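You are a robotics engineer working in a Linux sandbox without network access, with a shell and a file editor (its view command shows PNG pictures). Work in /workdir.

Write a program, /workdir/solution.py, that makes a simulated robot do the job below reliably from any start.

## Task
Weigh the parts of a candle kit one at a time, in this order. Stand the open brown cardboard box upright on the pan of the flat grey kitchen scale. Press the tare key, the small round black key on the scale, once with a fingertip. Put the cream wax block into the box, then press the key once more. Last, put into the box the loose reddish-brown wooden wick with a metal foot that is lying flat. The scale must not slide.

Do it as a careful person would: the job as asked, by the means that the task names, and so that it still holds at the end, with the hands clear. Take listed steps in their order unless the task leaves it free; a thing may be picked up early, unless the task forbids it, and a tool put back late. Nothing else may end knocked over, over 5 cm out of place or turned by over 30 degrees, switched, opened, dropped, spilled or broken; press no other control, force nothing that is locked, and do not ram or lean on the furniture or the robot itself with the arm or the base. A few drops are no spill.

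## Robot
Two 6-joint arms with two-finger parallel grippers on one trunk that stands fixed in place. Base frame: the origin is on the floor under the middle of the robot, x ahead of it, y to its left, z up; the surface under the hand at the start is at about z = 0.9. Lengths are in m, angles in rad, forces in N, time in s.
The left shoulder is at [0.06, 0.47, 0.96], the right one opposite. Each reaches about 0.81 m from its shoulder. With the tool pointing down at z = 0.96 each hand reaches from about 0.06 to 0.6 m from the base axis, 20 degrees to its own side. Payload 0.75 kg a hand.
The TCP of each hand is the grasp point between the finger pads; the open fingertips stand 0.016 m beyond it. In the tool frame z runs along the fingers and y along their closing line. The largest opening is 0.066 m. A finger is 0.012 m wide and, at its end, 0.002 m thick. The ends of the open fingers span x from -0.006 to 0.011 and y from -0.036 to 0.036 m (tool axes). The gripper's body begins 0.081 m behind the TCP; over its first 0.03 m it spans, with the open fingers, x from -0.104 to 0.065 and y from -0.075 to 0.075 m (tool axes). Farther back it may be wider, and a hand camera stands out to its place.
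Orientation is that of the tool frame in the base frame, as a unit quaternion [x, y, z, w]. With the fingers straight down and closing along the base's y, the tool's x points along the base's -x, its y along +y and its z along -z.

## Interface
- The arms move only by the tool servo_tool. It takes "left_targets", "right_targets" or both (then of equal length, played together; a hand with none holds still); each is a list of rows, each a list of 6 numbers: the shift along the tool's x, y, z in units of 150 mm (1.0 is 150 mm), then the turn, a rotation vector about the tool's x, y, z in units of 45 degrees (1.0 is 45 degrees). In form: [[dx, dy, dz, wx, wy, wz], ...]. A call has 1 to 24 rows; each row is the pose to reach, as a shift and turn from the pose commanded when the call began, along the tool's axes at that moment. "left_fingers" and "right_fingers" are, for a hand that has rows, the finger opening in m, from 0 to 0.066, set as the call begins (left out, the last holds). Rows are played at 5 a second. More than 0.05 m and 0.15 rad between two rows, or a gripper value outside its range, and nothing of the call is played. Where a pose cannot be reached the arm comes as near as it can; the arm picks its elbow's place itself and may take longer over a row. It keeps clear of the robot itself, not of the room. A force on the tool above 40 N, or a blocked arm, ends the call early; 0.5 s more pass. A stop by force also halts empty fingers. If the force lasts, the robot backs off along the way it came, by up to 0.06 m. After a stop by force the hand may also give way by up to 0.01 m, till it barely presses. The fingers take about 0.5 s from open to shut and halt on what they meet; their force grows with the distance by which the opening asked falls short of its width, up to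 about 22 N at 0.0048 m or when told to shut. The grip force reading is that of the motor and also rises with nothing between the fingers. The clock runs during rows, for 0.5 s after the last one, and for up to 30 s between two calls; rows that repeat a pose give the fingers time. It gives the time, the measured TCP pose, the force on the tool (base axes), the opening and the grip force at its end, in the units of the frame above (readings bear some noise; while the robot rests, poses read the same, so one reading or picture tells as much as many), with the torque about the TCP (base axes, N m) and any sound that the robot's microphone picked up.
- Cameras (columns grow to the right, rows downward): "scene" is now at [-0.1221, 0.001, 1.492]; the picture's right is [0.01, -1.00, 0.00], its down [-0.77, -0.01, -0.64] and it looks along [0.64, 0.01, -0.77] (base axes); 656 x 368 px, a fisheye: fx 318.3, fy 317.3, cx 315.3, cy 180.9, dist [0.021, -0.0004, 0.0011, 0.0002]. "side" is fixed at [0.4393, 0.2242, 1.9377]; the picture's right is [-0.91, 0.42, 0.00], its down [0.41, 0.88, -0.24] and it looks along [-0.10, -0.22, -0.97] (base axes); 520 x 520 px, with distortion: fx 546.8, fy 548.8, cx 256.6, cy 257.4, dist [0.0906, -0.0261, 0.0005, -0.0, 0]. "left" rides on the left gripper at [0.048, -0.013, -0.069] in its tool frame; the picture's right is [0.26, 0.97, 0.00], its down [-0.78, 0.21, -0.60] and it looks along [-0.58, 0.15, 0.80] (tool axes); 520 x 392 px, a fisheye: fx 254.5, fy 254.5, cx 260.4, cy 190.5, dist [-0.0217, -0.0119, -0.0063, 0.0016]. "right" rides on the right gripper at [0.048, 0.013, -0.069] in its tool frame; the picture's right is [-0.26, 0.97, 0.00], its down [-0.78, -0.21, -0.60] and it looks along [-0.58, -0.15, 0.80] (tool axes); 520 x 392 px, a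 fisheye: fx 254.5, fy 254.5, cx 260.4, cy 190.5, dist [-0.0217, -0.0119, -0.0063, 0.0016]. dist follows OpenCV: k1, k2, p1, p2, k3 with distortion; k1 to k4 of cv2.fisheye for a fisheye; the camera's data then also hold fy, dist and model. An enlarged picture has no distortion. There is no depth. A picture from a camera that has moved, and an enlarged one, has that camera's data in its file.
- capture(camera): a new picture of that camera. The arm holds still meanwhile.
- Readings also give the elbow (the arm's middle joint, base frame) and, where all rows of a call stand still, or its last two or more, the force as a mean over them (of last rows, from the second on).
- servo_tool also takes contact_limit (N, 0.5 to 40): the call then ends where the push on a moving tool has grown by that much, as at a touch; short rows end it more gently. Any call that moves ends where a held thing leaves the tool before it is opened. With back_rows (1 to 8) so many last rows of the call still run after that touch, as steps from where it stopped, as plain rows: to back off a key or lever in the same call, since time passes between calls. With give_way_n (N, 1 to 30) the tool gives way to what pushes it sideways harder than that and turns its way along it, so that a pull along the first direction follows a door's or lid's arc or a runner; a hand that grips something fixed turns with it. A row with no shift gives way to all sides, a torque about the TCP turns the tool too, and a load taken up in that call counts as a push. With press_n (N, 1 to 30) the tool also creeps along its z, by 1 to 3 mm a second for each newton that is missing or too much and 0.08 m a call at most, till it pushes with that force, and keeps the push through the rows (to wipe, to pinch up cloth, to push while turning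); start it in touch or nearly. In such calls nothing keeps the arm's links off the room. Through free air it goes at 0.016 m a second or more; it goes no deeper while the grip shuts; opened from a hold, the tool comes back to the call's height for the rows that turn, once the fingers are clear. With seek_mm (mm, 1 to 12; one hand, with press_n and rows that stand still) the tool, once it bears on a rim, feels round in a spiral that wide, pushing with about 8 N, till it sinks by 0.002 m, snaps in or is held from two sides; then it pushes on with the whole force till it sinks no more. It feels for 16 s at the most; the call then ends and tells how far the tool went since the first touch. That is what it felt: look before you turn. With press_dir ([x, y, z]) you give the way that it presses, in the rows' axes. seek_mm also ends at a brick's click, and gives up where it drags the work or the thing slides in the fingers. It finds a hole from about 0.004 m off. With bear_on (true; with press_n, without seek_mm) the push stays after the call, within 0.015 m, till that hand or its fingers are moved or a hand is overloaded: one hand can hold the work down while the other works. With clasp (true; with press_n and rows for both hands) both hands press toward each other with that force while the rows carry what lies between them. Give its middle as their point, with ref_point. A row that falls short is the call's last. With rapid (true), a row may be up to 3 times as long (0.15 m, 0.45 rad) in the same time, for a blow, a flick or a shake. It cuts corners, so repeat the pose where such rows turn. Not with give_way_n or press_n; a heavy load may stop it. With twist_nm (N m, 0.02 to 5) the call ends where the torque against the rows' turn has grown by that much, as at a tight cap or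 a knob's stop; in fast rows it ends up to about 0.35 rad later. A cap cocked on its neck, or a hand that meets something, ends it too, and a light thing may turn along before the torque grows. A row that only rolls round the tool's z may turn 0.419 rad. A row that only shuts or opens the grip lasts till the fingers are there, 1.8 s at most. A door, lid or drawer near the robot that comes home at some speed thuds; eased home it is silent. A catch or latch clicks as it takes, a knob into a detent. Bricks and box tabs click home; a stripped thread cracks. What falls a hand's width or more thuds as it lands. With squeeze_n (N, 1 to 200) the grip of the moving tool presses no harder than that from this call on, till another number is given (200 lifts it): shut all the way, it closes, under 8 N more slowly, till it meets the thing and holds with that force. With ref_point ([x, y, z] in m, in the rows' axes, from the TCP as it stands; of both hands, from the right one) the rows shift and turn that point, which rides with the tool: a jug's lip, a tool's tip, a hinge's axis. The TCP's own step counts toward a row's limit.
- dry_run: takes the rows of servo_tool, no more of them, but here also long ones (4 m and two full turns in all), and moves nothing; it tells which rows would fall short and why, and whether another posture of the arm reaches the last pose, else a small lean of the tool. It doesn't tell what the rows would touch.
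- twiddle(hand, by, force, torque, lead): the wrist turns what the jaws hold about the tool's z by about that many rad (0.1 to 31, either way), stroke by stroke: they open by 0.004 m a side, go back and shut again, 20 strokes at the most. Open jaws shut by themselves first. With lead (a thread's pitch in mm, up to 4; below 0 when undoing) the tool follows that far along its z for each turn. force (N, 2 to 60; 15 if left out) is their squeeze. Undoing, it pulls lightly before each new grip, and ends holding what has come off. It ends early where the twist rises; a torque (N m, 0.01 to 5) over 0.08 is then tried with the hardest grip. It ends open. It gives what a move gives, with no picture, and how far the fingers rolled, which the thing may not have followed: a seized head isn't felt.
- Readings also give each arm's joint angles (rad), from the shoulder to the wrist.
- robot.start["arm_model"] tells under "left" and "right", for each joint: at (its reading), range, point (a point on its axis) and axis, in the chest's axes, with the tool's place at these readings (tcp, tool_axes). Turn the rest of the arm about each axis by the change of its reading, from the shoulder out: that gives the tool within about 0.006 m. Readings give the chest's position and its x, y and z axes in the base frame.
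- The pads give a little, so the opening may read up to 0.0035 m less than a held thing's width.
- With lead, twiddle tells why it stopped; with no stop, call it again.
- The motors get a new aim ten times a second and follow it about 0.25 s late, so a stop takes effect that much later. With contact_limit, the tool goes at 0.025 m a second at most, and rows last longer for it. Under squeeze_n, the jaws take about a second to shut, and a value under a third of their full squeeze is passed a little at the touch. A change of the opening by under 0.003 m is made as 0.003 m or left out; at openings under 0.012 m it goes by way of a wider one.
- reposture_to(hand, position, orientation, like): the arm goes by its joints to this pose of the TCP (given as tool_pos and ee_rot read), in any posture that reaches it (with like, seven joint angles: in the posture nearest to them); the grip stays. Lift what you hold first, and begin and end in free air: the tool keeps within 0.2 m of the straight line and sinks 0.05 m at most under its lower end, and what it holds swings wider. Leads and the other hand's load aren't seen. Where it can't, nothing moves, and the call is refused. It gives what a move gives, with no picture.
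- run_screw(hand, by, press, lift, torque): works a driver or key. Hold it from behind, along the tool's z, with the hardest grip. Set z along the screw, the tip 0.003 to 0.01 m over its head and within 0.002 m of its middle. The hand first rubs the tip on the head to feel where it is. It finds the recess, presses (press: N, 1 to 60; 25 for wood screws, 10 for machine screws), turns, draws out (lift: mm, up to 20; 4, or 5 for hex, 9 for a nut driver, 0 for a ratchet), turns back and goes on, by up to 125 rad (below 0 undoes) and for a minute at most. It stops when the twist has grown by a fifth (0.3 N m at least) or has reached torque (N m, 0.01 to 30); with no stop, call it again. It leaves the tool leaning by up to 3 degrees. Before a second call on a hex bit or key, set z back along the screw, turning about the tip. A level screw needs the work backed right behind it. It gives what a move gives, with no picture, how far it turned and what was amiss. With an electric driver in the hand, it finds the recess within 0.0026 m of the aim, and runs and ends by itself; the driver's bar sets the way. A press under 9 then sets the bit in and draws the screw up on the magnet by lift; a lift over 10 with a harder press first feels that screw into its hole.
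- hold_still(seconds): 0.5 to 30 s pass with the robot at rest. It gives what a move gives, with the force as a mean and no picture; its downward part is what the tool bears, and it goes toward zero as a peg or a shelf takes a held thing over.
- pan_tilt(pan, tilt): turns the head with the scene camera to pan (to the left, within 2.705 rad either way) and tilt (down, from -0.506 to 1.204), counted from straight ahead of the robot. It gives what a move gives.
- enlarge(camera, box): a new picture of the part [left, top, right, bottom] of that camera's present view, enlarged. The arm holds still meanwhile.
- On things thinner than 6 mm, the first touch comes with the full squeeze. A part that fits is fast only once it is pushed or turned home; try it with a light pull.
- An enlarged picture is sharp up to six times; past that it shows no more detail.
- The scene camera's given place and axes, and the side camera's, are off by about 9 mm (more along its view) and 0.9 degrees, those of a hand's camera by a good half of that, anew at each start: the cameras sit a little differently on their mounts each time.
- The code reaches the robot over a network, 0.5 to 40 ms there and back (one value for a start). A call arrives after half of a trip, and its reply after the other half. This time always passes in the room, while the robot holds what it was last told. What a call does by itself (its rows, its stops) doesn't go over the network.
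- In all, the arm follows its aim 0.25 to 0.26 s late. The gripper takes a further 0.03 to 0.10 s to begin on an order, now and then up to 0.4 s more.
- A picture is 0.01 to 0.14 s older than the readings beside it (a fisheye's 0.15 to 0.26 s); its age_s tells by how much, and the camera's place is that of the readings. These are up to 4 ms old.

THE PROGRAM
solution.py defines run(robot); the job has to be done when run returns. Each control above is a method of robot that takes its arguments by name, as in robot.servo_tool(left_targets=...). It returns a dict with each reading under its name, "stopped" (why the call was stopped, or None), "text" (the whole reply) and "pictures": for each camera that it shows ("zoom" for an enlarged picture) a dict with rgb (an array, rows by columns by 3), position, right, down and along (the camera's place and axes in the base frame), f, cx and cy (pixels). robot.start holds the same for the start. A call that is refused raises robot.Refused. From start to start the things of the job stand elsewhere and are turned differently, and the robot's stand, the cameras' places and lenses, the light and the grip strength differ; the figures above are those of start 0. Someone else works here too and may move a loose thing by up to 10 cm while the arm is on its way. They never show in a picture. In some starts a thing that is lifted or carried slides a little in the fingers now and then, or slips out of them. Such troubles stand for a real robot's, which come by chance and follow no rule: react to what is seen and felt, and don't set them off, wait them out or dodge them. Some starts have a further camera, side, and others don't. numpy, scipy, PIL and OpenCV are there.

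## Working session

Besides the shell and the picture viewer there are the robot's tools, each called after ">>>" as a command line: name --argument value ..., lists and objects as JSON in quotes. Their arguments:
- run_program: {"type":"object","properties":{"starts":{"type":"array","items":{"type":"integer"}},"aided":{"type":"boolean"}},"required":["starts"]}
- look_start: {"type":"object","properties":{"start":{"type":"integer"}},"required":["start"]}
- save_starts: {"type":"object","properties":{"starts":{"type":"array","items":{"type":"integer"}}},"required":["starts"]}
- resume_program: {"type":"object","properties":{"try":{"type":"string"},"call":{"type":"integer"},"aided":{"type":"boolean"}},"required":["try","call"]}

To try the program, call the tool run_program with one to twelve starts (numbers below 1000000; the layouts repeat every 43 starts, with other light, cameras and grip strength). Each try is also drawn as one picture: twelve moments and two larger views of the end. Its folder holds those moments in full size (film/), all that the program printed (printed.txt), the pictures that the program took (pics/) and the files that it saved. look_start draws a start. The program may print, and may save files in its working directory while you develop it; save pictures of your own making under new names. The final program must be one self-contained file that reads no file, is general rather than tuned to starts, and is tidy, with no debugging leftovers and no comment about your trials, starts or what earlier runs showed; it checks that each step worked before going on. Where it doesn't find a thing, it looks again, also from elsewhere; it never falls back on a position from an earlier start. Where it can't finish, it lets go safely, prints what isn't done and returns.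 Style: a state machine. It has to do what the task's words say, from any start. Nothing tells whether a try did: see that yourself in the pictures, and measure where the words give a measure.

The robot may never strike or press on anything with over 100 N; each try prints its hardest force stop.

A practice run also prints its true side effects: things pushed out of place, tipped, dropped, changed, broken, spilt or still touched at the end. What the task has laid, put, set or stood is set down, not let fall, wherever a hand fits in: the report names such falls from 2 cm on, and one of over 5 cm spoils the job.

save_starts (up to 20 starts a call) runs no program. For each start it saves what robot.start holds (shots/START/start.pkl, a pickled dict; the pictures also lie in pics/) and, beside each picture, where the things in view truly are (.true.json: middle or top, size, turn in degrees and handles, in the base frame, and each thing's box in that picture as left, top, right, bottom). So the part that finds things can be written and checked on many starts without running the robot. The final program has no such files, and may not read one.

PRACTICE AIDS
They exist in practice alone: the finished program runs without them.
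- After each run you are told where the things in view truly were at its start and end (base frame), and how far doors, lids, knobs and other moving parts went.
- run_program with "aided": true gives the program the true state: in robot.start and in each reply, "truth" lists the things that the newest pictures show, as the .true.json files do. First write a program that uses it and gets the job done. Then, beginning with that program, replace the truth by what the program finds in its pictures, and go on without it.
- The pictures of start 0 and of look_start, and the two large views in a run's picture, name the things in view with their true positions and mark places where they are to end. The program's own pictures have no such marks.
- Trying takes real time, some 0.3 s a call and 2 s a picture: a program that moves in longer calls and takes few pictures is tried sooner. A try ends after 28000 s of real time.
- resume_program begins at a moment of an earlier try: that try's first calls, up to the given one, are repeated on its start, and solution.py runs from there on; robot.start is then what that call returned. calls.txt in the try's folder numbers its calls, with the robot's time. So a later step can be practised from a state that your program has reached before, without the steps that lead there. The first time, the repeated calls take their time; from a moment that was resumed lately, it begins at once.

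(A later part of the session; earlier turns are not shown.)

>>> run_program --starts '[200,201,202,203,204,205,206,207,208,209,210,211]' --aided false

```text
start 200: the program ran to its end; ended at 365 s after 186 calls; force stops 0; side effects: none; picture: runs/033_start200/film.png
truly, at the start (base frame, m): open gift box middle [0.404, 0.279, 0.945], turned -94.0 degrees; kitchen scale pan top [0.431, -0.017, 0.918], turned -93.0 degrees; kitchen scale tare button middle [0.324, -0.066, 0.919], slid to -0.0 (shut 0.0, open 0.002); wax block middle [0.458, -0.285, 0.914], turned 153.0 degrees; spare wooden wick middle [0.444, -0.2, 0.904], turned -90.0 degrees; kitchen scale middle [0.413, -0.016, 0.909], turned -93.0 degrees; thank-you card middle [0.555, -0.475, 0.9], turned -96.0 degrees; ink pad middle [0.549, -0.345, 0.907], turned -90.0 degrees; wax tap middle [0.67, 0.308, 1.118], turned to 0.0 degrees (shut 0.0, open 90.0); mould drawer middle [0.453, -0.46, 0.775], slid to 0.0 (shut 0.0, open 0.36); ink pad lid middle [0.622, -0.345, 0.903], turned to 180.0 degrees (shut 0.0, open 180.0); wick drawer middle [0.453, 0.12, 0.775], slid to 0.0 (shut 0.0, open 0.36); small flat lid mould middle [0.623, -0.63, 0.905], turned -90.0 degrees; melter heat dial middle [0.712, 0.266, 1.015], turned to 0.0 degrees (shut 0.0, open 180.0); wax drip tray middle [0.63, 0.33, 0.906], turned -90.0 degrees
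truly, at the end (base frame, m): open gift box middle [0.432, -0.016, 0.963], turned 177.0 degrees; kitchen scale pan top [0.431, -0.017, 0.918], turned -93.0 degrees; kitchen scale tare button middle [0.324, -0.066, 0.919], slid to -0.0 (shut 0.0, open 0.002); wax block middle [0.432, -0.012, 0.936], turned 86.0 degrees; spare wooden wick middle [0.43, -0.014, 0.95], turned 131.0 degrees; kitchen scale middle [0.413, -0.016, 0.909], turned -93.0 degrees; thank-you card middle [0.555, -0.475, 0.9], turned -96.0 degrees; ink pad middle [0.549, -0.345, 0.907], turned -90.0 degrees
truly, parts that move: kitchen scale tare button slides from 0 (shut) to 2 (open) mm: -0 at the start, -0 to 2 on the way, -0 at the end; wax tap turns from 0 (shut) to 90 (open) degrees: 0 at the start, 0 to 0 on the way, 0 at the end; mould drawer slides from 0 (shut) to 360 (open) mm: 0 at the start, 0 to 0 on the way, 0 at the end; ink pad lid turns from 0 (shut) to 180 (open) degrees: 180 at the start, 180 to 180 on the way, 180 at the end; wick drawer slides from 0 (shut) to 360 (open) mm: 0 at the start, 0 to 0 on the way, 0 at the end; melter heat dial turns from 0 (shut) to 180 (open) degrees: 0 at the start, 0 to 0 on the way, 0 at the end; melter switch turns from 0 (shut) to 50 (open) degrees: -0 at the start, -0 to -0 on the way, -0 at the end; small spray bottle trigger turns from 0 (shut) to 20 (open) degrees: -0 at the start, -0 to -0 on the way, -0 at the end
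Done: stand the box on the pan
Done: stand the box on the pan
Done: tare the box
Done: put the wax into the box
Done: tare the wax
Done: put the wick into the box

start 201: the program ran to its end; ended at 321 s after 146 calls; force stops 0; side effects: none; picture: runs/033_start201/film.png
truly, at the start (base frame, m): open gift box middle [0.366, 0.192, 0.945], turned -21.0 degrees; kitchen scale pan top [0.48, -0.028, 0.918], turned -86.0 degrees; kitchen scale tare button middle [0.38, -0.09, 0.919], slid to -0.0 (shut 0.0, open 0.002); wax block middle [0.678, -0.247, 0.914], turned 97.0 degrees; spare wooden wick middle [0.494, -0.2, 0.904], turned -90.0 degrees; kitchen scale middle [0.462, -0.029, 0.909], turned -86.0 degrees
truly, at the end (base frame, m): open gift box middle [0.482, -0.024, 0.963], turned -175.0 degrees; kitchen scale pan top [0.48, -0.028, 0.918], turned -86.0 degrees; kitchen scale tare button middle [0.38, -0.09, 0.919], slid to -0.0 (shut 0.0, open 0.002); wax block middle [0.488, -0.014, 0.936], turned 94.0 degrees; spare wooden wick middle [0.48, -0.022, 0.958], turned 95.0 degrees; kitchen scale middle [0.462, -0.029, 0.909], turned -86.0 degrees
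truly, parts that move: kitchen scale tare button slides from 0 (shut) to 2 (open) mm: -0 at the start, -0 to 2 on the way, -0 at the end; wick drawer slides from 0 (shut) to 360 (open) mm: 0 at the start, 0 to 0 on the way, 0 at the end; wax tap turns from 0 (shut) to 90 (open) degrees: 0 at the start, 0 to 0 on the way, 0 at the end; melter heat dial turns from 0 (shut) to 180 (open) degrees: 0 at the start, 0 to 0 on the way, 0 at the end; melter switch turns from 0 (shut) to 50 (open) degrees: -0 at the start, -0 to -0 on the way, -0 at the end; ink pad lid turns from 0 (shut) to 180 (open) degrees: 180 at the start, 180 to 180 on the way, 180 at the end; mould drawer slides from 0 (shut) to 360 (open) mm: 0 at the start, 0 to 0 on the way, 0 at the end; small candle wick turns from -85 (shut) to 68 (open) degrees: 0 at the start, 0 to 0 on the way, 0 at the end
Done: stand the box on the pan
Done: tare the box
Done: put the wax into the box
Done: tare the wax
Done: put the wick into the box

start 202: the program ran to its end; ended at 324 s after 152 calls; force stops 0; side effects: none; picture: runs/033_start202/film.png
truly, at the start (base frame, m): open gift box middle [0.428, 0.166, 0.945], turned -108.0 degrees; kitchen scale pan top [0.57, -0.06, 0.918], turned -89.0 degrees; kitchen scale tare button middle [0.467, -0.117, 0.919], slid to -0.0 (shut 0.0, open 0.002); wax block middle [0.612, -0.198, 0.914], turned 158.0 degrees; spare wooden wick middle [0.444, -0.2, 0.904], turned -90.0 degrees; kitchen scale middle [0.552, -0.06, 0.909], turned -89.0 degrees; wick drawer middle [0.453, 0.12, 0.775], slid to 0.0 (shut 0.0, open 0.36); wax tap middle [0.67, 0.308, 1.118], turned to 0.0 degrees (shut 0.0, open 90.0)
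truly, at the end (base frame, m): open gift box middle [0.573, -0.057, 0.963], turned -89.0 degrees; kitchen scale pan top [0.57, -0.06, 0.918], turned -89.0 degrees; kitchen scale tare button middle [0.467, -0.117, 0.919], slid to -0.0 (shut 0.0, open 0.002); wax block middle [0.587, -0.052, 0.936], turned -175.0 degrees; spare wooden wick middle [0.569, -0.062, 0.96], turned 87.0 degrees; kitchen scale middle [0.552, -0.06, 0.909], turned -89.0 degrees; thank-you card middle [0.555, -0.475, 0.9], turned -96.0 degrees; ink pad middle [0.549, -0.345, 0.907], turned -90.0 degrees
truly, parts that move: kitchen scale tare button slides from 0 (shut) to 2 (open) mm: -0 at the start, -0 to 2 on the way, -0 at the end; wick drawer slides from 0 (shut) to 360 (open) mm: 0 at the start, 0 to 0 on the way, 0 at the end; wax tap turns from 0 (shut) to 90 (open) degrees: 0 at the start, 0 to 0 on the way, 0 at the end; melter heat dial turns from 0 (shut) to 180 (open) degrees: 0 at the start, 0 to 0 on the way, 0 at the end; melter switch turns from 0 (shut) to 50 (open) degrees: -0 at the start, -0 to -0 on the way, -0 at the end; ink pad lid turns from 0 (shut) to 180 (open) degrees: 180 at the start, 180 to 180 on the way, 180 at the end; fragrance pump slides from 0 (shut) to 13 (open) mm: -0 at the start, -0 to -0 on the way, -0 at the end; small spray bottle trigger turns from 0 (shut) to 20 (open) degrees: -0 at the start, -0 to -0 on the way, -0 at the end
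Done: stand the box on the pan
Done: tare the box
Done: put the wax into the box
Done: tare the wax
Done: put the wick into the box

start 203: the program ran to its end; ended at 269 s after 143 calls; force stops 0; side effects: none; picture: runs/033_start203/film.png
truly, at the start (base frame, m): open gift box middle [0.396, 0.14, 0.945], turned -3.0 degrees; kitchen scale pan top [0.508, -0.08, 0.918], turned -90.0 degrees; kitchen scale tare button middle [0.404, -0.135, 0.919], slid to -0.0 (shut 0.0, open 0.002); wax block middle [0.566, -0.267, 0.914], turned 113.0 degrees; spare wooden wick middle [0.444, -0.25, 0.904], turned -90.0 degrees; kitchen scale middle [0.49, -0.08, 0.909], turned -90.0 degrees; ink pad middle [0.549, -0.395, 0.907], turned -90.0 degrees; wax tap middle [0.67, 0.257, 1.118], turned to 0.0 degrees (shut 0.0, open 90.0)
truly, at the end (base frame, m): open gift box middle [0.51, -0.079, 0.963], turned 0.0 degrees; kitchen scale pan top [0.508, -0.08, 0.918], turned -90.0 degrees; kitchen scale tare button middle [0.404, -0.135, 0.919], slid to -0.0 (shut 0.0, open 0.002); wax block middle [0.515, -0.079, 0.936], turned 180.0 degrees; spare wooden wick middle [0.507, -0.073, 0.95], turned 49.0 degrees; kitchen scale middle [0.49, -0.08, 0.909], turned -90.0 degrees; thank-you card middle [0.555, -0.525, 0.9], turned -96.0 degrees; ink pad middle [0.549, -0.395, 0.907], turned -90.0 degrees
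truly, parts that move: kitchen scale tare button slides from 0 (shut) to 2 (open) mm: -0 at the start, -0 to 2 on the way, -0 at the end; wax tap turns from 0 (shut) to 90 (open) degrees: 0 at the start, 0 to 0 on the way, 0 at the end; wick drawer slides from 0 (shut) to 360 (open) mm: 0 at the start, 0 to 0 on the way, 0 at the end; melter heat dial turns from 0 (shut) to 180 (open) degrees: 0 at the start, 0 to 0 on the way, 0 at the end; melter switch turns from 0 (shut) to 50 (open) degrees: -0 at the start, -0 to -0 on the way, -0 at the end; ink pad lid turns from 0 (shut) to 180 (open) degrees: 180 at the start, 180 to 180 on the way, 180 at the end; mould drawer slides from 0 (shut) to 360 (open) mm: 0 at the start, 0 to 0 on the way, 0 at the end; fourth pin of the small stand slides from -10 (shut) to 15 (open) mm: 0 at the start, 0 to 0 on the way, 0 at the end
Done: stand the box on the pan
Done: tare the box
Done: put the wax into the box
Done: tare the wax
Done: put the wick into the box

start 204: the program ran to its end; ended at 298 s after 147 calls; force stops 0; side effects: none; picture: runs/033_start204/film.png
truly, at the start (base frame, m): open gift box middle [0.415, 0.287, 0.945], turned -150.0 degrees; kitchen scale pan top [0.486, 0.021, 0.918], turned 0.0 degrees; kitchen scale tare button middle [0.541, -0.083, 0.919], slid to -0.0 (shut 0.0, open 0.002); wax block middle [0.592, -0.208, 0.914], turned -125.0 degrees; spare wooden wick middle [0.444, -0.2, 0.904], turned -90.0 degrees; kitchen scale middle [0.486, 0.003, 0.909], turned 0.0 degrees; thank-you card middle [0.555, -0.475, 0.9], turned -96.0 degrees; ink pad middle [0.549, -0.345, 0.907], turned -90.0 degrees; wax tap middle [0.67, 0.308, 1.118], turned to 0.0 degrees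 (shut 0.0, open 90.0); mould drawer middle [0.453, -0.46, 0.775], slid to 0.0 (shut 0.0, open 0.36); ink pad lid middle [0.622, -0.345, 0.903], turned to 180.0 degrees (shut 0.0, open 180.0); wick drawer middle [0.453, 0.12, 0.775], slid to 0.0 (shut 0.0, open 0.36); small flat lid mould middle [0.623, -0.63, 0.905], turned -90.0 degrees; melter heat dial middle [0.712, 0.266, 1.015], turned to 0.0 degrees (shut 0.0, open 180.0)
truly, at the end (base frame, m): open gift box middle [0.488, 0.021, 0.963], turned -180.0 degrees; kitchen scale pan top [0.486, 0.021, 0.918], turned 0.0 degrees; kitchen scale tare button middle [0.541, -0.083, 0.919], slid to -0.0 (shut 0.0, open 0.002); wax block middle [0.495, 0.033, 0.936], turned -92.0 degrees; spare wooden wick middle [0.484, 0.023, 0.958], turned 78.0 degrees; kitchen scale middle [0.486, 0.003, 0.909], turned 0.0 degrees; thank-you card middle [0.555, -0.475, 0.9], turned -96.0 degrees; ink pad middle [0.549, -0.345, 0.907], turned -90.0 degrees
truly, parts that move: kitchen scale tare button slides from 0 (shut) to 2 (open) mm: -0 at the start, -0 to 2 on the way, -0 at the end; wax tap turns from 0 (shut) to 90 (open) degrees: 0 at the start, 0 to 0 on the way, 0 at the end; mould drawer slides from 0 (shut) to 360 (open) mm: 0 at the start, 0 to 0 on the way, 0 at the end; ink pad lid turns from 0 (shut) to 180 (open) degrees: 180 at the start, 180 to 180 on the way, 180 at the end; wick drawer slides from 0 (shut) to 360 (open) mm: 0 at the start, 0 to 0 on the way, 0 at the end; melter heat dial turns from 0 (shut) to 180 (open) degrees: 0 at the start, 0 to 0 on the way, 0 at the end; melter switch turns from 0 (shut) to 50 (open) degrees: -0 at the start, -0 to -0 on the way, -0 at the end; small spray bottle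 trigger turns from 0 (shut) to 20 (open) degrees: -0 at the start, -0 to -0 on the way, -0 at the end
Done: stand the box on the pan
Done: tare the box
Done: put the wax into the box
Done: tare the wax
Done: put the wick into the box

start 205: the program ran to its end; ended at 313 s after 155 calls; force stops 0; side effects: none; picture: runs/033_start205/film.png
truly, at the start (base frame, m): open gift box middle [0.343, 0.163, 0.945], turned -95.0 degrees; kitchen scale pan top [0.523, -0.091, 0.918], turned -91.0 degrees; kitchen scale tare button middle [0.418, -0.145, 0.919], slid to -0.0 (shut 0.0, open 0.002); wax block middle [0.575, -0.276, 0.914], turned -84.0 degrees; spare wooden wick middle [0.444, -0.25, 0.904], turned -90.0 degrees; kitchen scale middle [0.505, -0.091, 0.909], turned -91.0 degrees; wax tap middle [0.67, 0.257, 1.118], turned to 0.0 degrees (shut 0.0, open 90.0)
truly, at the end (base frame, m): open gift box middle [0.524, -0.092, 0.963], turned -91.0 degrees; kitchen scale pan top [0.523, -0.091, 0.918], turned -91.0 degrees; kitchen scale tare button middle [0.419, -0.145, 0.919], slid to -0.0 (shut 0.0, open 0.002); wax block middle [0.53, -0.081, 0.936], turned 7.0 degrees; spare wooden wick middle [0.519, -0.104, 0.95], turned 127.0 degrees; kitchen scale middle [0.505, -0.091, 0.909], turned -91.0 degrees; thank-you card middle [0.555, -0.525, 0.9], turned -96.0 degrees; ink pad middle [0.549, -0.395, 0.907], turned -90.0 degrees
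truly, parts that move: kitchen scale tare button slides from 0 (shut) to 2 (open) mm: -0 at the start, -0 to 2 on the way, -0 at the end; wax tap turns from 0 (shut) to 90 (open) degrees: 0 at the start, 0 to 0 on the way, 0 at the end; wick drawer slides from 0 (shut) to 360 (open) mm: 0 at the start, 0 to 0 on the way, 0 at the end; melter heat dial turns from 0 (shut) to 180 (open) degrees: 0 at the start, 0 to 0 on the way, 0 at the end; melter switch turns from 0 (shut) to 50 (open) degrees: -0 at the start, -0 to -0 on the way, -0 at the end; ink pad lid turns from 0 (shut) to 180 (open) degrees: 180 at the start, 180 to 180 on the way, 180 at the end; fragrance pump slides from 0 (shut) to 13 (open) mm: -0 at the start, -0 to -0 on the way, -0 at the end; mould drawer slides from 0 (shut) to 360 (open) mm: 0 at the start, 0 to 0 on the way, 0 at the end
Done: stand the box on the pan
Done: tare the box
Done: put the wax into the box
Done: tare the wax
Done: put the wick into the box

start 206: the program ran to its end; ended at 405 s after 194 calls; force stops 0; side effects: none; picture: runs/033_start206/film.png
truly, at the start (base frame, m): open gift box middle [0.489, 0.25, 0.945], turned 10.0 degrees; kitchen scale pan top [0.459, 0.052, 0.918], turned 94.0 degrees; kitchen scale tare button middle [0.559, 0.113, 0.919], slid to -0.0 (shut 0.0, open 0.002); wax block middle [0.576, -0.097, 0.914], turned -165.0 degrees; spare wooden wick middle [0.444, -0.1, 0.904], turned -90.0 degrees; kitchen scale middle [0.477, 0.053, 0.909], turned 94.0 degrees; thank-you card middle [0.555, -0.375, 0.9], turned -96.0 degrees; small flat lid mould middle [0.623, -0.53, 0.905], turned -90.0 degrees; ink pad middle [0.549, -0.245, 0.907], turned -90.0 degrees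; mould drawer middle [0.453, -0.36, 0.775], slid to 0.0 (shut 0.0, open 0.36); wick drawer middle [0.453, 0.22, 0.775], slid to 0.0 (shut 0.0, open 0.36); wax tap middle [0.67, 0.408, 1.118], turned to 0.0 degrees (shut 0.0, open 90.0); flat pot lid middle [0.618, -0.645, 0.903], turned -90.0 degrees; small candle middle [0.688, -0.453, 0.933], turned 10.0 degrees
truly, at the end (base frame, m): open gift box middle [0.456, 0.05, 0.963], turned 4.0 degrees; kitchen scale pan top [0.459, 0.052, 0.918], turned 94.0 degrees; kitchen scale tare button middle [0.559, 0.113, 0.919], slid to -0.0 (shut 0.0, open 0.002); wax block middle [0.456, 0.048, 0.936], turned -86.0 degrees; spare wooden wick middle [0.446, 0.058, 0.95], turned 48.0 degrees; kitchen scale middle [0.477, 0.053, 0.909], turned 94.0 degrees; wax tap middle [0.67, 0.408, 1.118], turned to 0.0 degrees (shut 0.0, open 90.0)
truly, parts that move: kitchen scale tare button slides from 0 (shut) to 2 (open) mm: -0 at the start, -0 to 2 on the way, -0 at the end; mould drawer slides from 0 (shut) to 360 (open) mm: 0 at the start, 0 to 0 on the way, 0 at the end; wick drawer slides from 0 (shut) to 360 (open) mm: 0 at the start, 0 to 0 on the way, 0 at the end; wax tap turns from 0 (shut) to 90 (open) degrees: 0 at the start, 0 to 0 on the way, 0 at the end; melter heat dial turns from 0 (shut) to 180 (open) degrees: 0 at the start, 0 to 0 on the way, 0 at the end; melter switch turns from 0 (shut) to 50 (open) degrees: -0 at the start, -0 to -0 on the way, -0 at the end; ink pad lid turns from 0 (shut) to 180 (open) degrees: 180 at the start, 180 to 180 on the way, 180 at the end; fragrance pump slides from 0 (shut) to 13 (open) mm: -0 at the start, -0 to -0 on the way, -0 at the end
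Done: stand the box on the pan
Done: tare the box
Done: put the wax into the box
Done: tare the wax
Done: put the wick into the box

start 207: the program ran to its end; ended at 324 s after 153 calls; force stops 0; side effects: none; picture: runs/033_start207/film.png
truly, at the start (base frame, m): open gift box middle [0.476, 0.283, 0.945], turned -47.0 degrees; kitchen scale pan top [0.471, 0.069, 0.918], turned 87.0 degrees; kitchen scale tare button middle [0.578, 0.118, 0.919], slid to -0.0 (shut 0.0, open 0.002); wax block middle [0.641, -0.186, 0.914], turned 109.0 degrees; spare wooden wick middle [0.494, -0.15, 0.904], turned -90.0 degrees; kitchen scale middle [0.489, 0.068, 0.909], turned 87.0 degrees; thank-you card middle [0.605, -0.425, 0.9], turned -96.0 degrees; ink pad middle [0.599, -0.295, 0.907], turned -90.0 degrees; mould drawer middle [0.503, -0.41, 0.775], slid to 0.0 (shut 0.0, open 0.36)
truly, at the end (base frame, m): open gift box middle [0.469, 0.067, 0.963], turned -93.0 degrees; kitchen scale pan top [0.471, 0.069, 0.918], turned 87.0 degrees; kitchen scale tare button middle [0.578, 0.118, 0.919], slid to -0.0 (shut 0.0, open 0.002); wax block middle [0.48, 0.077, 0.936], turned 83.0 degrees; spare wooden wick middle [0.468, 0.08, 0.956], turned 87.0 degrees; kitchen scale middle [0.489, 0.068, 0.909], turned 87.0 degrees
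truly, parts that move: kitchen scale tare button slides from 0 (shut) to 2 (open) mm: -0 at the start, -0 to 2 on the way, -0 at the end; mould drawer slides from 0 (shut) to 360 (open) mm: 0 at the start, 0 to 0 on the way, 0 at the end; wax tap turns from 0 (shut) to 90 (open) degrees: 0 at the start, 0 to 0 on the way, 0 at the end; wick drawer slides from 0 (shut) to 360 (open) mm: 0 at the start, 0 to 0 on the way, 0 at the end; melter heat dial turns from 0 (shut) to 180 (open) degrees: 0 at the start, 0 to 0 on the way, 0 at the end; melter switch turns from 0 (shut) to 50 (open) degrees: -0 at the start, -0 to -0 on the way, -0 at the end; fragrance pump slides from 0 (shut) to 13 (open) mm: -0 at the start, -0 to -0 on the way, -0 at the end; ink pad lid turns from 0 (shut) to 180 (open) degrees: 180 at the start, 180 to 180 on the way, 180 at the end
Done: stand the box on the pan
Done: tare the box
Done: put the wax into the box
Done: tare the wax
Done: put the wick into the box

start 208: the program ran to its end; ended at 272 s after 143 calls; force stops 0; side effects: none; picture: runs/033_start208/film.png
truly, at the start (base frame, m): open gift box middle [0.319, 0.095, 0.945], turned -4.0 degrees; kitchen scale pan top [0.458, -0.073, 0.918], turned -89.0 degrees; kitchen scale tare button middle [0.355, -0.13, 0.919], slid to -0.0 (shut 0.0, open 0.002); wax block middle [0.571, -0.272, 0.914], turned -48.0 degrees; spare wooden wick middle [0.444, -0.25, 0.904], turned -90.0 degrees; kitchen scale middle [0.44, -0.073, 0.909], turned -89.0 degrees; wax tap middle [0.67, 0.257, 1.118], turned to 0.0 degrees (shut 0.0, open 90.0)
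truly, at the end (base frame, m): open gift box middle [0.462, -0.071, 0.963], turned 1.0 degrees; kitchen scale pan top [0.458, -0.073, 0.918], turned -89.0 degrees; kitchen scale tare button middle [0.355, -0.13, 0.919], slid to -0.0 (shut 0.0, open 0.002); wax block middle [0.468, -0.068, 0.936], turned 3.0 degrees; spare wooden wick middle [0.462, -0.074, 0.95], turned 133.0 degrees; kitchen scale middle [0.44, -0.073, 0.909], turned -89.0 degrees; thank-you card middle [0.555, -0.525, 0.9], turned -96.0 degrees; ink pad middle [0.549, -0.395, 0.907], turned -90.0 degrees
truly, parts that move: kitchen scale tare button slides from 0 (shut) to 2 (open) mm: -0 at the start, -0 to 2 on the way, -0 at the end; wax tap turns from 0 (shut) to 90 (open) degrees: 0 at the start, 0 to 0 on the way, 0 at the end; wick drawer slides from 0 (shut) to 360 (open) mm: 0 at the start, 0 to 0 on the way, 0 at the end; ink pad lid turns from 0 (shut) to 180 (open) degrees: 180 at the start, 180 to 180 on the way, 180 at the end; melter heat dial turns from 0 (shut) to 180 (open) degrees: 0 at the start, 0 to 0 on the way, 0 at the end; mould drawer slides from 0 (shut) to 360 (open) mm: 0 at the start, 0 to 0 on the way, 0 at the end; small spray bottle trigger turns from 0 (shut) to 20 (open) degrees: -0 at the start, -0 to -0 on the way, -0 at the end; fourth pin of the small stand slides from -10 (shut) to 15 (open) mm: 0 at the start, 0 to 0 on the way, 0 at the end
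Done: stand the box on the pan
Done: tare the box
Done: put the wax into the box
Done: tare the wax
Done: put the wick into the box

start 209: the program ran to its end; ended at 421 s after 193 calls; force stops 2, the hardest at 40 N; side effects: none; picture: runs/033_start209/film.png
truly, at the start (base frame, m): open gift box middle [0.466, 0.237, 0.945], turned -80.0 degrees; kitchen scale pan top [0.514, -0.011, 0.918], turned -95.0 degrees; kitchen scale tare button middle [0.406, -0.057, 0.919], slid to -0.0 (shut 0.0, open 0.002); wax block middle [0.708, -0.234, 0.914], turned -86.0 degrees; spare wooden wick middle [0.544, -0.2, 0.904], turned -90.0 degrees; kitchen scale middle [0.496, -0.009, 0.909], turned -95.0 degrees
truly, at the end (base frame, m): open gift box middle [0.513, -0.009, 0.963], turned -95.0 degrees; kitchen scale pan top [0.514, -0.011, 0.918], turned -95.0 degrees; kitchen scale tare button middle [0.406, -0.057, 0.919], slid to -0.0 (shut 0.0, open 0.002); wax block middle [0.522, 0.001, 0.936], turned -100.0 degrees; spare wooden wick middle [0.51, -0.006, 0.958], turned 70.0 degrees; kitchen scale middle [0.496, -0.009, 0.909], turned -95.0 degrees
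truly, parts that move: kitchen scale tare button slides from 0 (shut) to 2 (open) mm: -0 at the start, -0 to 2 on the way, -0 at the end; wax tap turns from 0 (shut) to 90 (open) degrees: 0 at the start, 0 to 0 on the way, 0 at the end; wick drawer slides from 0 (shut) to 360 (open) mm: 0 at the start, 0 to 0 on the way, 0 at the end; melter heat dial turns from 0 (shut) to 180 (open) degrees: 0 at the start, 0 to 0 on the way, 0 at the end; melter switch turns from 0 (shut) to 50 (open) degrees: -0 at the start, -0 to -0 on the way, -0 at the end; ink pad lid turns from 0 (shut) to 180 (open) degrees: 180 at the start, 180 to 180 on the way, 180 at the end; fourth pin of the small stand slides from -10 (shut) to 15 (open) mm: 0 at the start, 0 to 0 on the way, 0 at the end; mould drawer slides from 0 (shut) to 360 (open) mm: 0 at the start, 0 to 0 on the way, 0 at the end
Done: stand the box on the pan
Done: tare the box
Done: put the wax into the box
Done: tare the wax
Done: put the wick into the box

start 210: the program ran to its end; ended at 317 s after 154 calls; force stops 0; side effects: none; picture: runs/033_start210/film.png
truly, at the start (base frame, m): open gift box middle [0.409, 0.117, 0.945], turned 124.0 degrees; kitchen scale pan top [0.4, -0.11, 0.918], turned -83.0 degrees; kitchen scale tare button middle [0.304, -0.177, 0.919], slid to -0.0 (shut 0.0, open 0.002); wax block middle [0.572, -0.289, 0.914], turned 4.0 degrees; spare wooden wick middle [0.444, -0.25, 0.904], turned -90.0 degrees; kitchen scale middle [0.382, -0.112, 0.909], turned -83.0 degrees; wax tap middle [0.67, 0.257, 1.118], turned to 0.0 degrees (shut 0.0, open 90.0)
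truly, at the end (base frame, m): open gift box middle [0.402, -0.108, 0.963], turned 97.0 degrees; kitchen scale pan top [0.4, -0.11, 0.918], turned -83.0 degrees; kitchen scale tare button middle [0.304, -0.177, 0.919], slid to -0.0 (shut 0.0, open 0.002); wax block middle [0.403, -0.108, 0.936], turned -82.0 degrees; spare wooden wick middle [0.404, -0.109, 0.95], turned -128.0 degrees; kitchen scale middle [0.382, -0.112, 0.909], turned -83.0 degrees; thank-you card middle [0.555, -0.525, 0.9], turned -96.0 degrees; ink pad middle [0.549, -0.395, 0.907], turned -90.0 degrees
truly, parts that move: kitchen scale tare button slides from 0 (shut) to 2 (open) mm: -0 at the start, -0 to 2 on the way, -0 at the end; wax tap turns from 0 (shut) to 90 (open) degrees: 0 at the start, 0 to 0 on the way, 0 at the end; wick drawer slides from 0 (shut) to 360 (open) mm: 0 at the start, 0 to 0 on the way, 0 at the end; melter heat dial turns from 0 (shut) to 180 (open) degrees: 0 at the start, 0 to 0 on the way, 0 at the end; melter switch turns from 0 (shut) to 50 (open) degrees: -0 at the start, -0 to -0 on the way, -0 at the end; ink pad lid turns from 0 (shut) to 180 (open) degrees: 180 at the start, 180 to 180 on the way, 180 at the end; mould drawer slides from 0 (shut) to 360 (open) mm: 0 at the start, 0 to 0 on the way, 0 at the end; small spray bottle trigger turns from 0 (shut) to 20 (open) degrees: -0 at the start, -0 to -0 on the way, -0 at the end
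Done: stand the box on the pan
Done: tare the box
Done: put the wax into the box
Done: tare the wax
Done: put the wick into the box

start 211: the program ran to its end; ended at 303 s after 154 calls; force stops 0; side effects: none; picture: runs/033_start211/film.png
truly, at the start (base frame, m): open gift box middle [0.403, 0.277, 0.945], turned -80.0 degrees; kitchen scale pan top [0.464, 0.057, 0.918], turned 84.0 degrees; kitchen scale tare button middle [0.573, 0.101, 0.919], slid to -0.0 (shut 0.0, open 0.002); wax block middle [0.465, -0.177, 0.914], turned 90.0 degrees; spare wooden wick middle [0.444, -0.1, 0.904], turned -90.0 degrees; kitchen scale middle [0.482, 0.055, 0.909], turned 84.0 degrees; thank-you card middle [0.555, -0.375, 0.9], turned -96.0 degrees; small flat lid mould middle [0.623, -0.53, 0.905], turned -90.0 degrees; ink pad middle [0.549, -0.245, 0.907], turned -90.0 degrees; mould drawer middle [0.453, -0.36, 0.775], slid to 0.0 (shut 0.0, open 0.36); wax tap middle [0.67, 0.408, 1.118], turned to 0.0 degrees (shut 0.0, open 90.0); wick drawer middle [0.453, 0.22, 0.775], slid to 0.0 (shut 0.0, open 0.36); flat pot lid middle [0.618, -0.645, 0.903], turned -90.0 degrees; small candle middle [0.688, -0.453, 0.933], turned 10.0 degrees
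truly, at the end (base frame, m): open gift box middle [0.462, 0.054, 0.963], turned 175.0 degrees; kitchen scale pan top [0.464, 0.057, 0.918], turned 84.0 degrees; kitchen scale tare button middle [0.573, 0.101, 0.919], slid to -0.0 (shut 0.0, open 0.002); wax block middle [0.473, 0.069, 0.936], turned -105.0 degrees; spare wooden wick middle [0.458, 0.052, 0.958], turned 164.0 degrees; kitchen scale middle [0.482, 0.055, 0.909], turned 84.0 degrees; wax tap middle [0.67, 0.408, 1.118], turned to 0.0 degrees (shut 0.0, open 90.0)
truly, parts that move: kitchen scale tare button slides from 0 (shut) to 2 (open) mm: -0 at the start, -0 to 2 on the way, -0 at the end; mould drawer slides from 0 (shut) to 360 (open) mm: 0 at the start, 0 to 0 on the way, 0 at the end; wax tap turns from 0 (shut) to 90 (open) degrees: 0 at the start, 0 to 0 on the way, 0 at the end; wick drawer slides from 0 (shut) to 360 (open) mm: 0 at the start, 0 to 0 on the way, 0 at the end; melter heat dial turns from 0 (shut) to 180 (open) degrees: 0 at the start, 0 to 0 on the way, 0 at the end; melter switch turns from 0 (shut) to 50 (open) degrees: -0 at the start, -0 to -0 on the way, -0 at the end; ink pad lid turns from 0 (shut) to 180 (open) degrees: 180 at the start, 180 to 180 on the way, 180 at the end; fragrance pump slides from 0 (shut) to 13 (open) mm: -0 at the start, -0 to -0 on the way, -0 at the end
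Done: stand the box on the pan
Done: tare the box
Done: put the wax into the box
Done: tare the wax
Done: put the wick into the box
```

```bash
cd /workdir; ls runs/033_start200 runs/033_start200/film; ls runs/033_start200/pics | grep png | tr '\n' ' '; echo; sed -n 1,12p runs/033_start200/calls.txt | cut -c1-200; for r in runs/033_*; do echo $r $(grep -c -i click $r/calls.txt) $(grep -i -c -E 'thud|crack' $r/calls.txt); done; grep -n -i -E 'stop|force' runs/033_start209/calls.txt | cut -c1-250
```

```text
runs/033_start200:
calls.txt
film
film.png
pics
printed.txt
solution.py

runs/033_start200/film:
00_0s.png
01_20s.png
02_39s.png
03_63s.png
04_89s.png
05_112s.png
06_135s.png
07_167s.png
08_203s.png
09_260s.png
10_320s.png
11_365s.png
000_left.png 000_right.png 000_scene.png 000_side.png 005_scene.png 006_zoom.png 007_zoom.png 008_zoom.png 009_zoom.png 010_zoom.png 014_zoom.png 015_left.png 017_zoom.png 018_left.png 028_zoom.png 029_left.png 030_zoom.png 033_zoom.png 034_left.png 038_zoom.png 039_left.png 048_zoom.png 049_left.png 055_zoom.png 056_right.png 059_zoom.png 060_zoom.png 061_zoom.png 062_zoom.png 064_right.png 068_zoom.png 069_right.png 072_zoom.png 073_right.png 082_zoom.png 083_right.png 086_zoom.png 087_right.png 090_zoom.png 091_right.png 100_zoom.png 101_right.png 104_zoom.png 105_right.png 108_zoom.png 109_right.png 112_right.png 119_right.png 120_zoom.png 126_zoom.png 127_right.png 129_zoom.png 130_right.png 139_zoom.png 140_right.png 142_zoom.png 143_right.png 147_zoom.png 148_right.png 157_zoom.png 158_right.png 159_zoom.png 162_zoom.png 163_right.png 166_zoom.png 167_right.png 169_right.png 177_right.png 178_zoom.png 184_zoom.png 185_right.png 187_zoom.png 188_right.png 196_zoom.png 197_right.png 198_zoom.png 201_zoom.png 202_right.png 206_zoom.png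 207_right.png 215_zoom.png 216_right.png 217_zoom.png 219_zoom.png 
1 4.0 s servo_tool
2 6.3 s servo_tool
3 7.5 s pan_tilt
4 7.5 s capture
5 7.5 s enlarge
6 7.6 s enlarge
7 7.7 s enlarge
8 7.9 s enlarge
9 8.0 s enlarge
10 20.3 s servo_tool
11 21.8 s servo_tool
12 21.9 s enlarge
runs/033_start200 0 0
runs/033_start201 0 0
runs/033_start202 0 0
runs/033_start203 0 0
runs/033_start204 0 0
runs/033_start205 0 0
runs/033_start206 0 0
runs/033_start207 0 0
runs/033_start208 0 0
runs/033_start209 0 0
runs/033_start210 0 0
runs/033_start211 0 0
```

```bash
cd /workdir && cat > tmp/ends.py <<'EOF'
# contact sheet per try: last zooms (after key 1, after wax, after key 2, after wick, end)
import sys,glob,os,cv2,numpy as np
rows=[]
for r in sys.argv[1:]:
    P=sorted(glob.glob(r+'/pics/*.png')); N=[os.path.basename(p)[:-4] for p in P]
    kind=[n.split('_')[1] for n in N]
    # display zooms: a hand capture followed at once by a zoom, with no zoom just before the hand capture
    disp=[P[i] for i in range(2,len(P)) if kind[i]=='zoom' and kind[i-1] in('left','right') and int(N[i][:3])-int(N[i-1][:3])==1 and not (kind[i-2]=='zoom' and int(N[i-1][:3])-int(N[i-2][:3])==1)]
    hand=[p for p,k in zip(P,kind) if k in('left','right')][-1]
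    tiles=(disp+[None,None])[:2]+[hand,P[-1]]
    row=[cv2.resize(cv2.imread(t),(200,170),interpolation=cv2.INTER_AREA) if t else np.zeros((170,200,3),np.uint8) for t in tiles]
    cv2.putText(row[0],r.split('start')[-1]+f' n={len(disp)}',(3,16),0,0.55,(0,0,255),2)
    rows.append(np.hstack(row))
if len(rows)%2: rows.append(0*rows[0])
cv2.imwrite('tmp/m.png',np.vstack([np.hstack(rows[i:i+2]) for i in range(0,len(rows),2)]))
EOF
python3 tmp/ends.py runs/033_*
```

```text
(no output)
```

View /workdir/tmp/m.png

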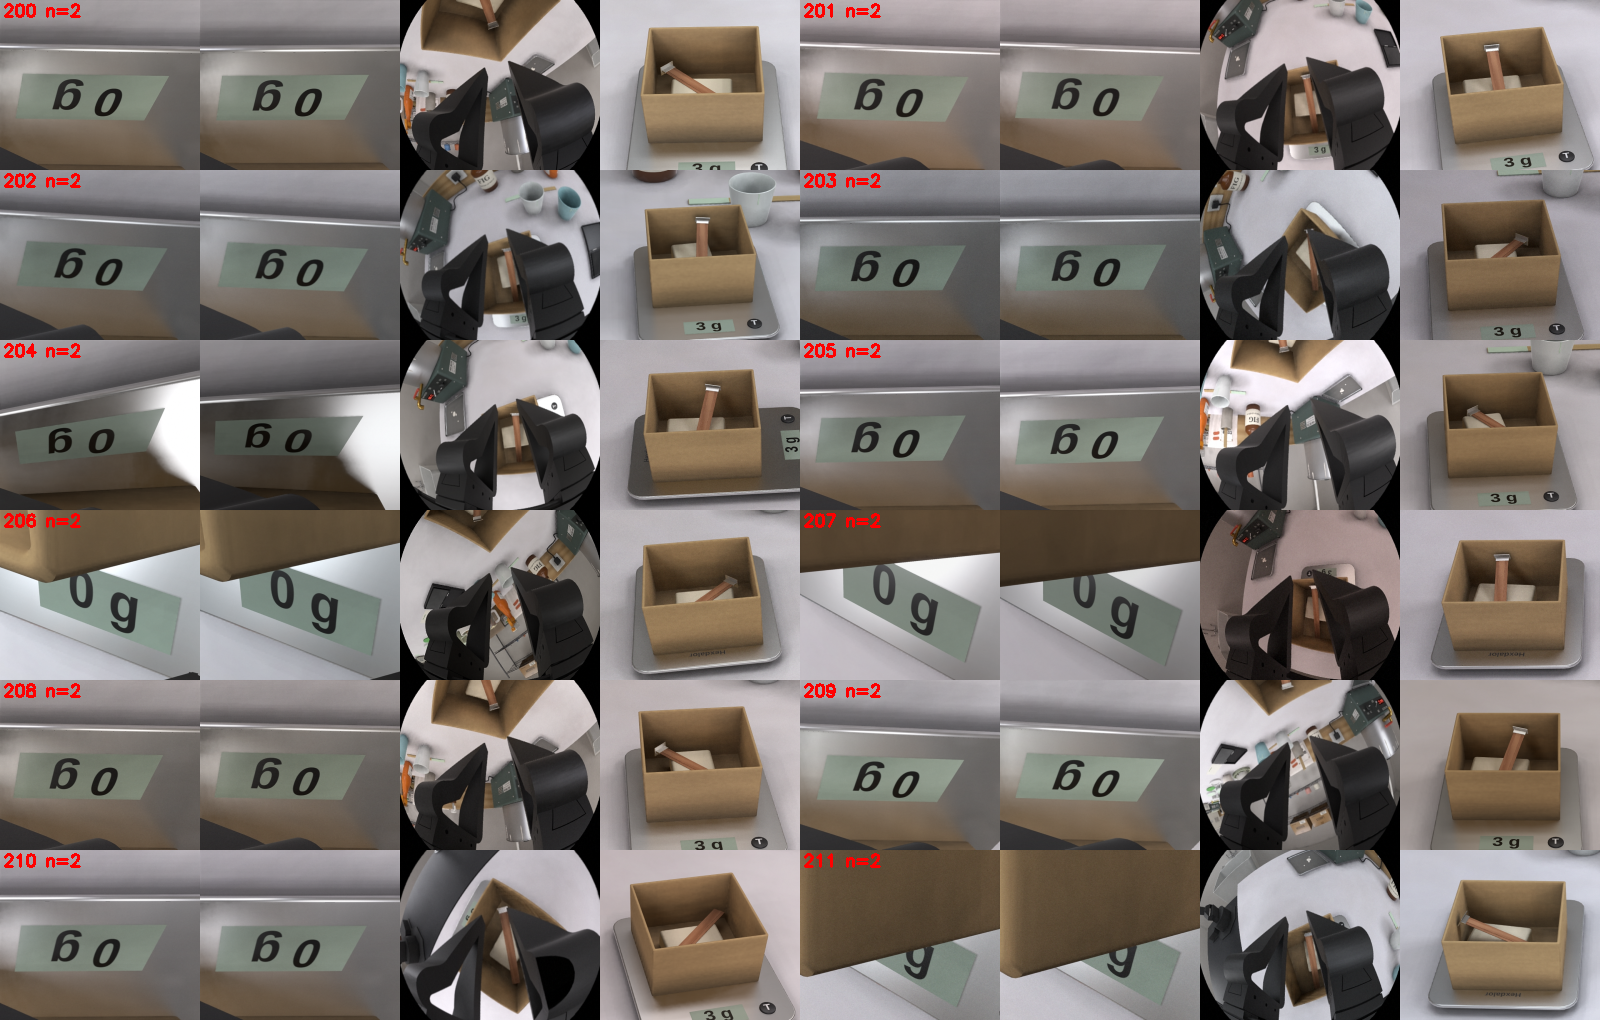

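```bash
cd /workdir && ls runs/033_start211/pics | grep png | tr '\n' ' '; python3 - <<'EOF'
import cv2,numpy as np,glob
def row(fs,h=260):
    return np.hstack([cv2.resize(cv2.imread(f),(320,h),interpolation=cv2.INTER_AREA) for f in fs])
r='/workdir/runs/033_start200/pics/'
a=row([r+x+'.png' for x in '048_zoom 049_left 055_zoom 056_right 060_zoom'.split()])
P=[p for p in sorted(glob.glob('/workdir/runs/033_start211/pics/*.png')) if p.endswith(('left.png','right.png'))][2:]
print([p[-13:] for p in P])
P=P[5:]
while len(P)%5: P.append(P[-1])
cv2.imwrite('/workdir/tmp/m.png',np.vstack([a]+[row(P[i:i+5]) for i in range(0,len(P),5)]))
EOF
```

```text
000_left.png 000_right.png 000_scene.png 000_side.png 005_scene.png 006_zoom.png 007_zoom.png 008_zoom.png 009_zoom.png 010_zoom.png 014_zoom.png 015_left.png 017_zoom.png 018_left.png 028_zoom.png 029_left.png 032_zoom.png 033_left.png 034_zoom.png 035_zoom.png 039_zoom.png 040_left.png 041_zoom.png 042_zoom.png 051_zoom.png 052_left.png 055_zoom.png 056_left.png 059_zoom.png 060_left.png 063_left.png 071_left.png 072_zoom.png 076_zoom.png 080_zoom.png 081_right.png 083_zoom.png 084_right.png 093_zoom.png 094_right.png 095_zoom.png 099_zoom.png 100_right.png 104_zoom.png 105_right.png 115_zoom.png 116_right.png 117_zoom.png 122_zoom.png 123_left.png 126_zoom.png 127_left.png 130_left.png 136_left.png 137_zoom.png 141_zoom.png 145_zoom.png 146_right.png 148_zoom.png 149_right.png 157_zoom.png 158_right.png 159_zoom.png 163_zoom.png 164_right.png 167_zoom.png 168_right.png 177_zoom.png 178_right.png 179_zoom.png 183_zoom.png ['/015_left.png', '/018_left.png', '/029_left.png', '/033_left.png', '/040_left.png', '/052_left.png', '/056_left.png', '/060_left.png', '/063_left.png', '/071_left.png', '081_right.png', '084_right.png', '094_right.png',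 '100_right.png', '105_right.png', '116_right.png', '/123_left.png', '/127_left.png', '/130_left.png', '/136_left.png', '146_right.png', '149_right.png', '158_right.png', '164_right.png', '168_right.png', '178_right.png']
```

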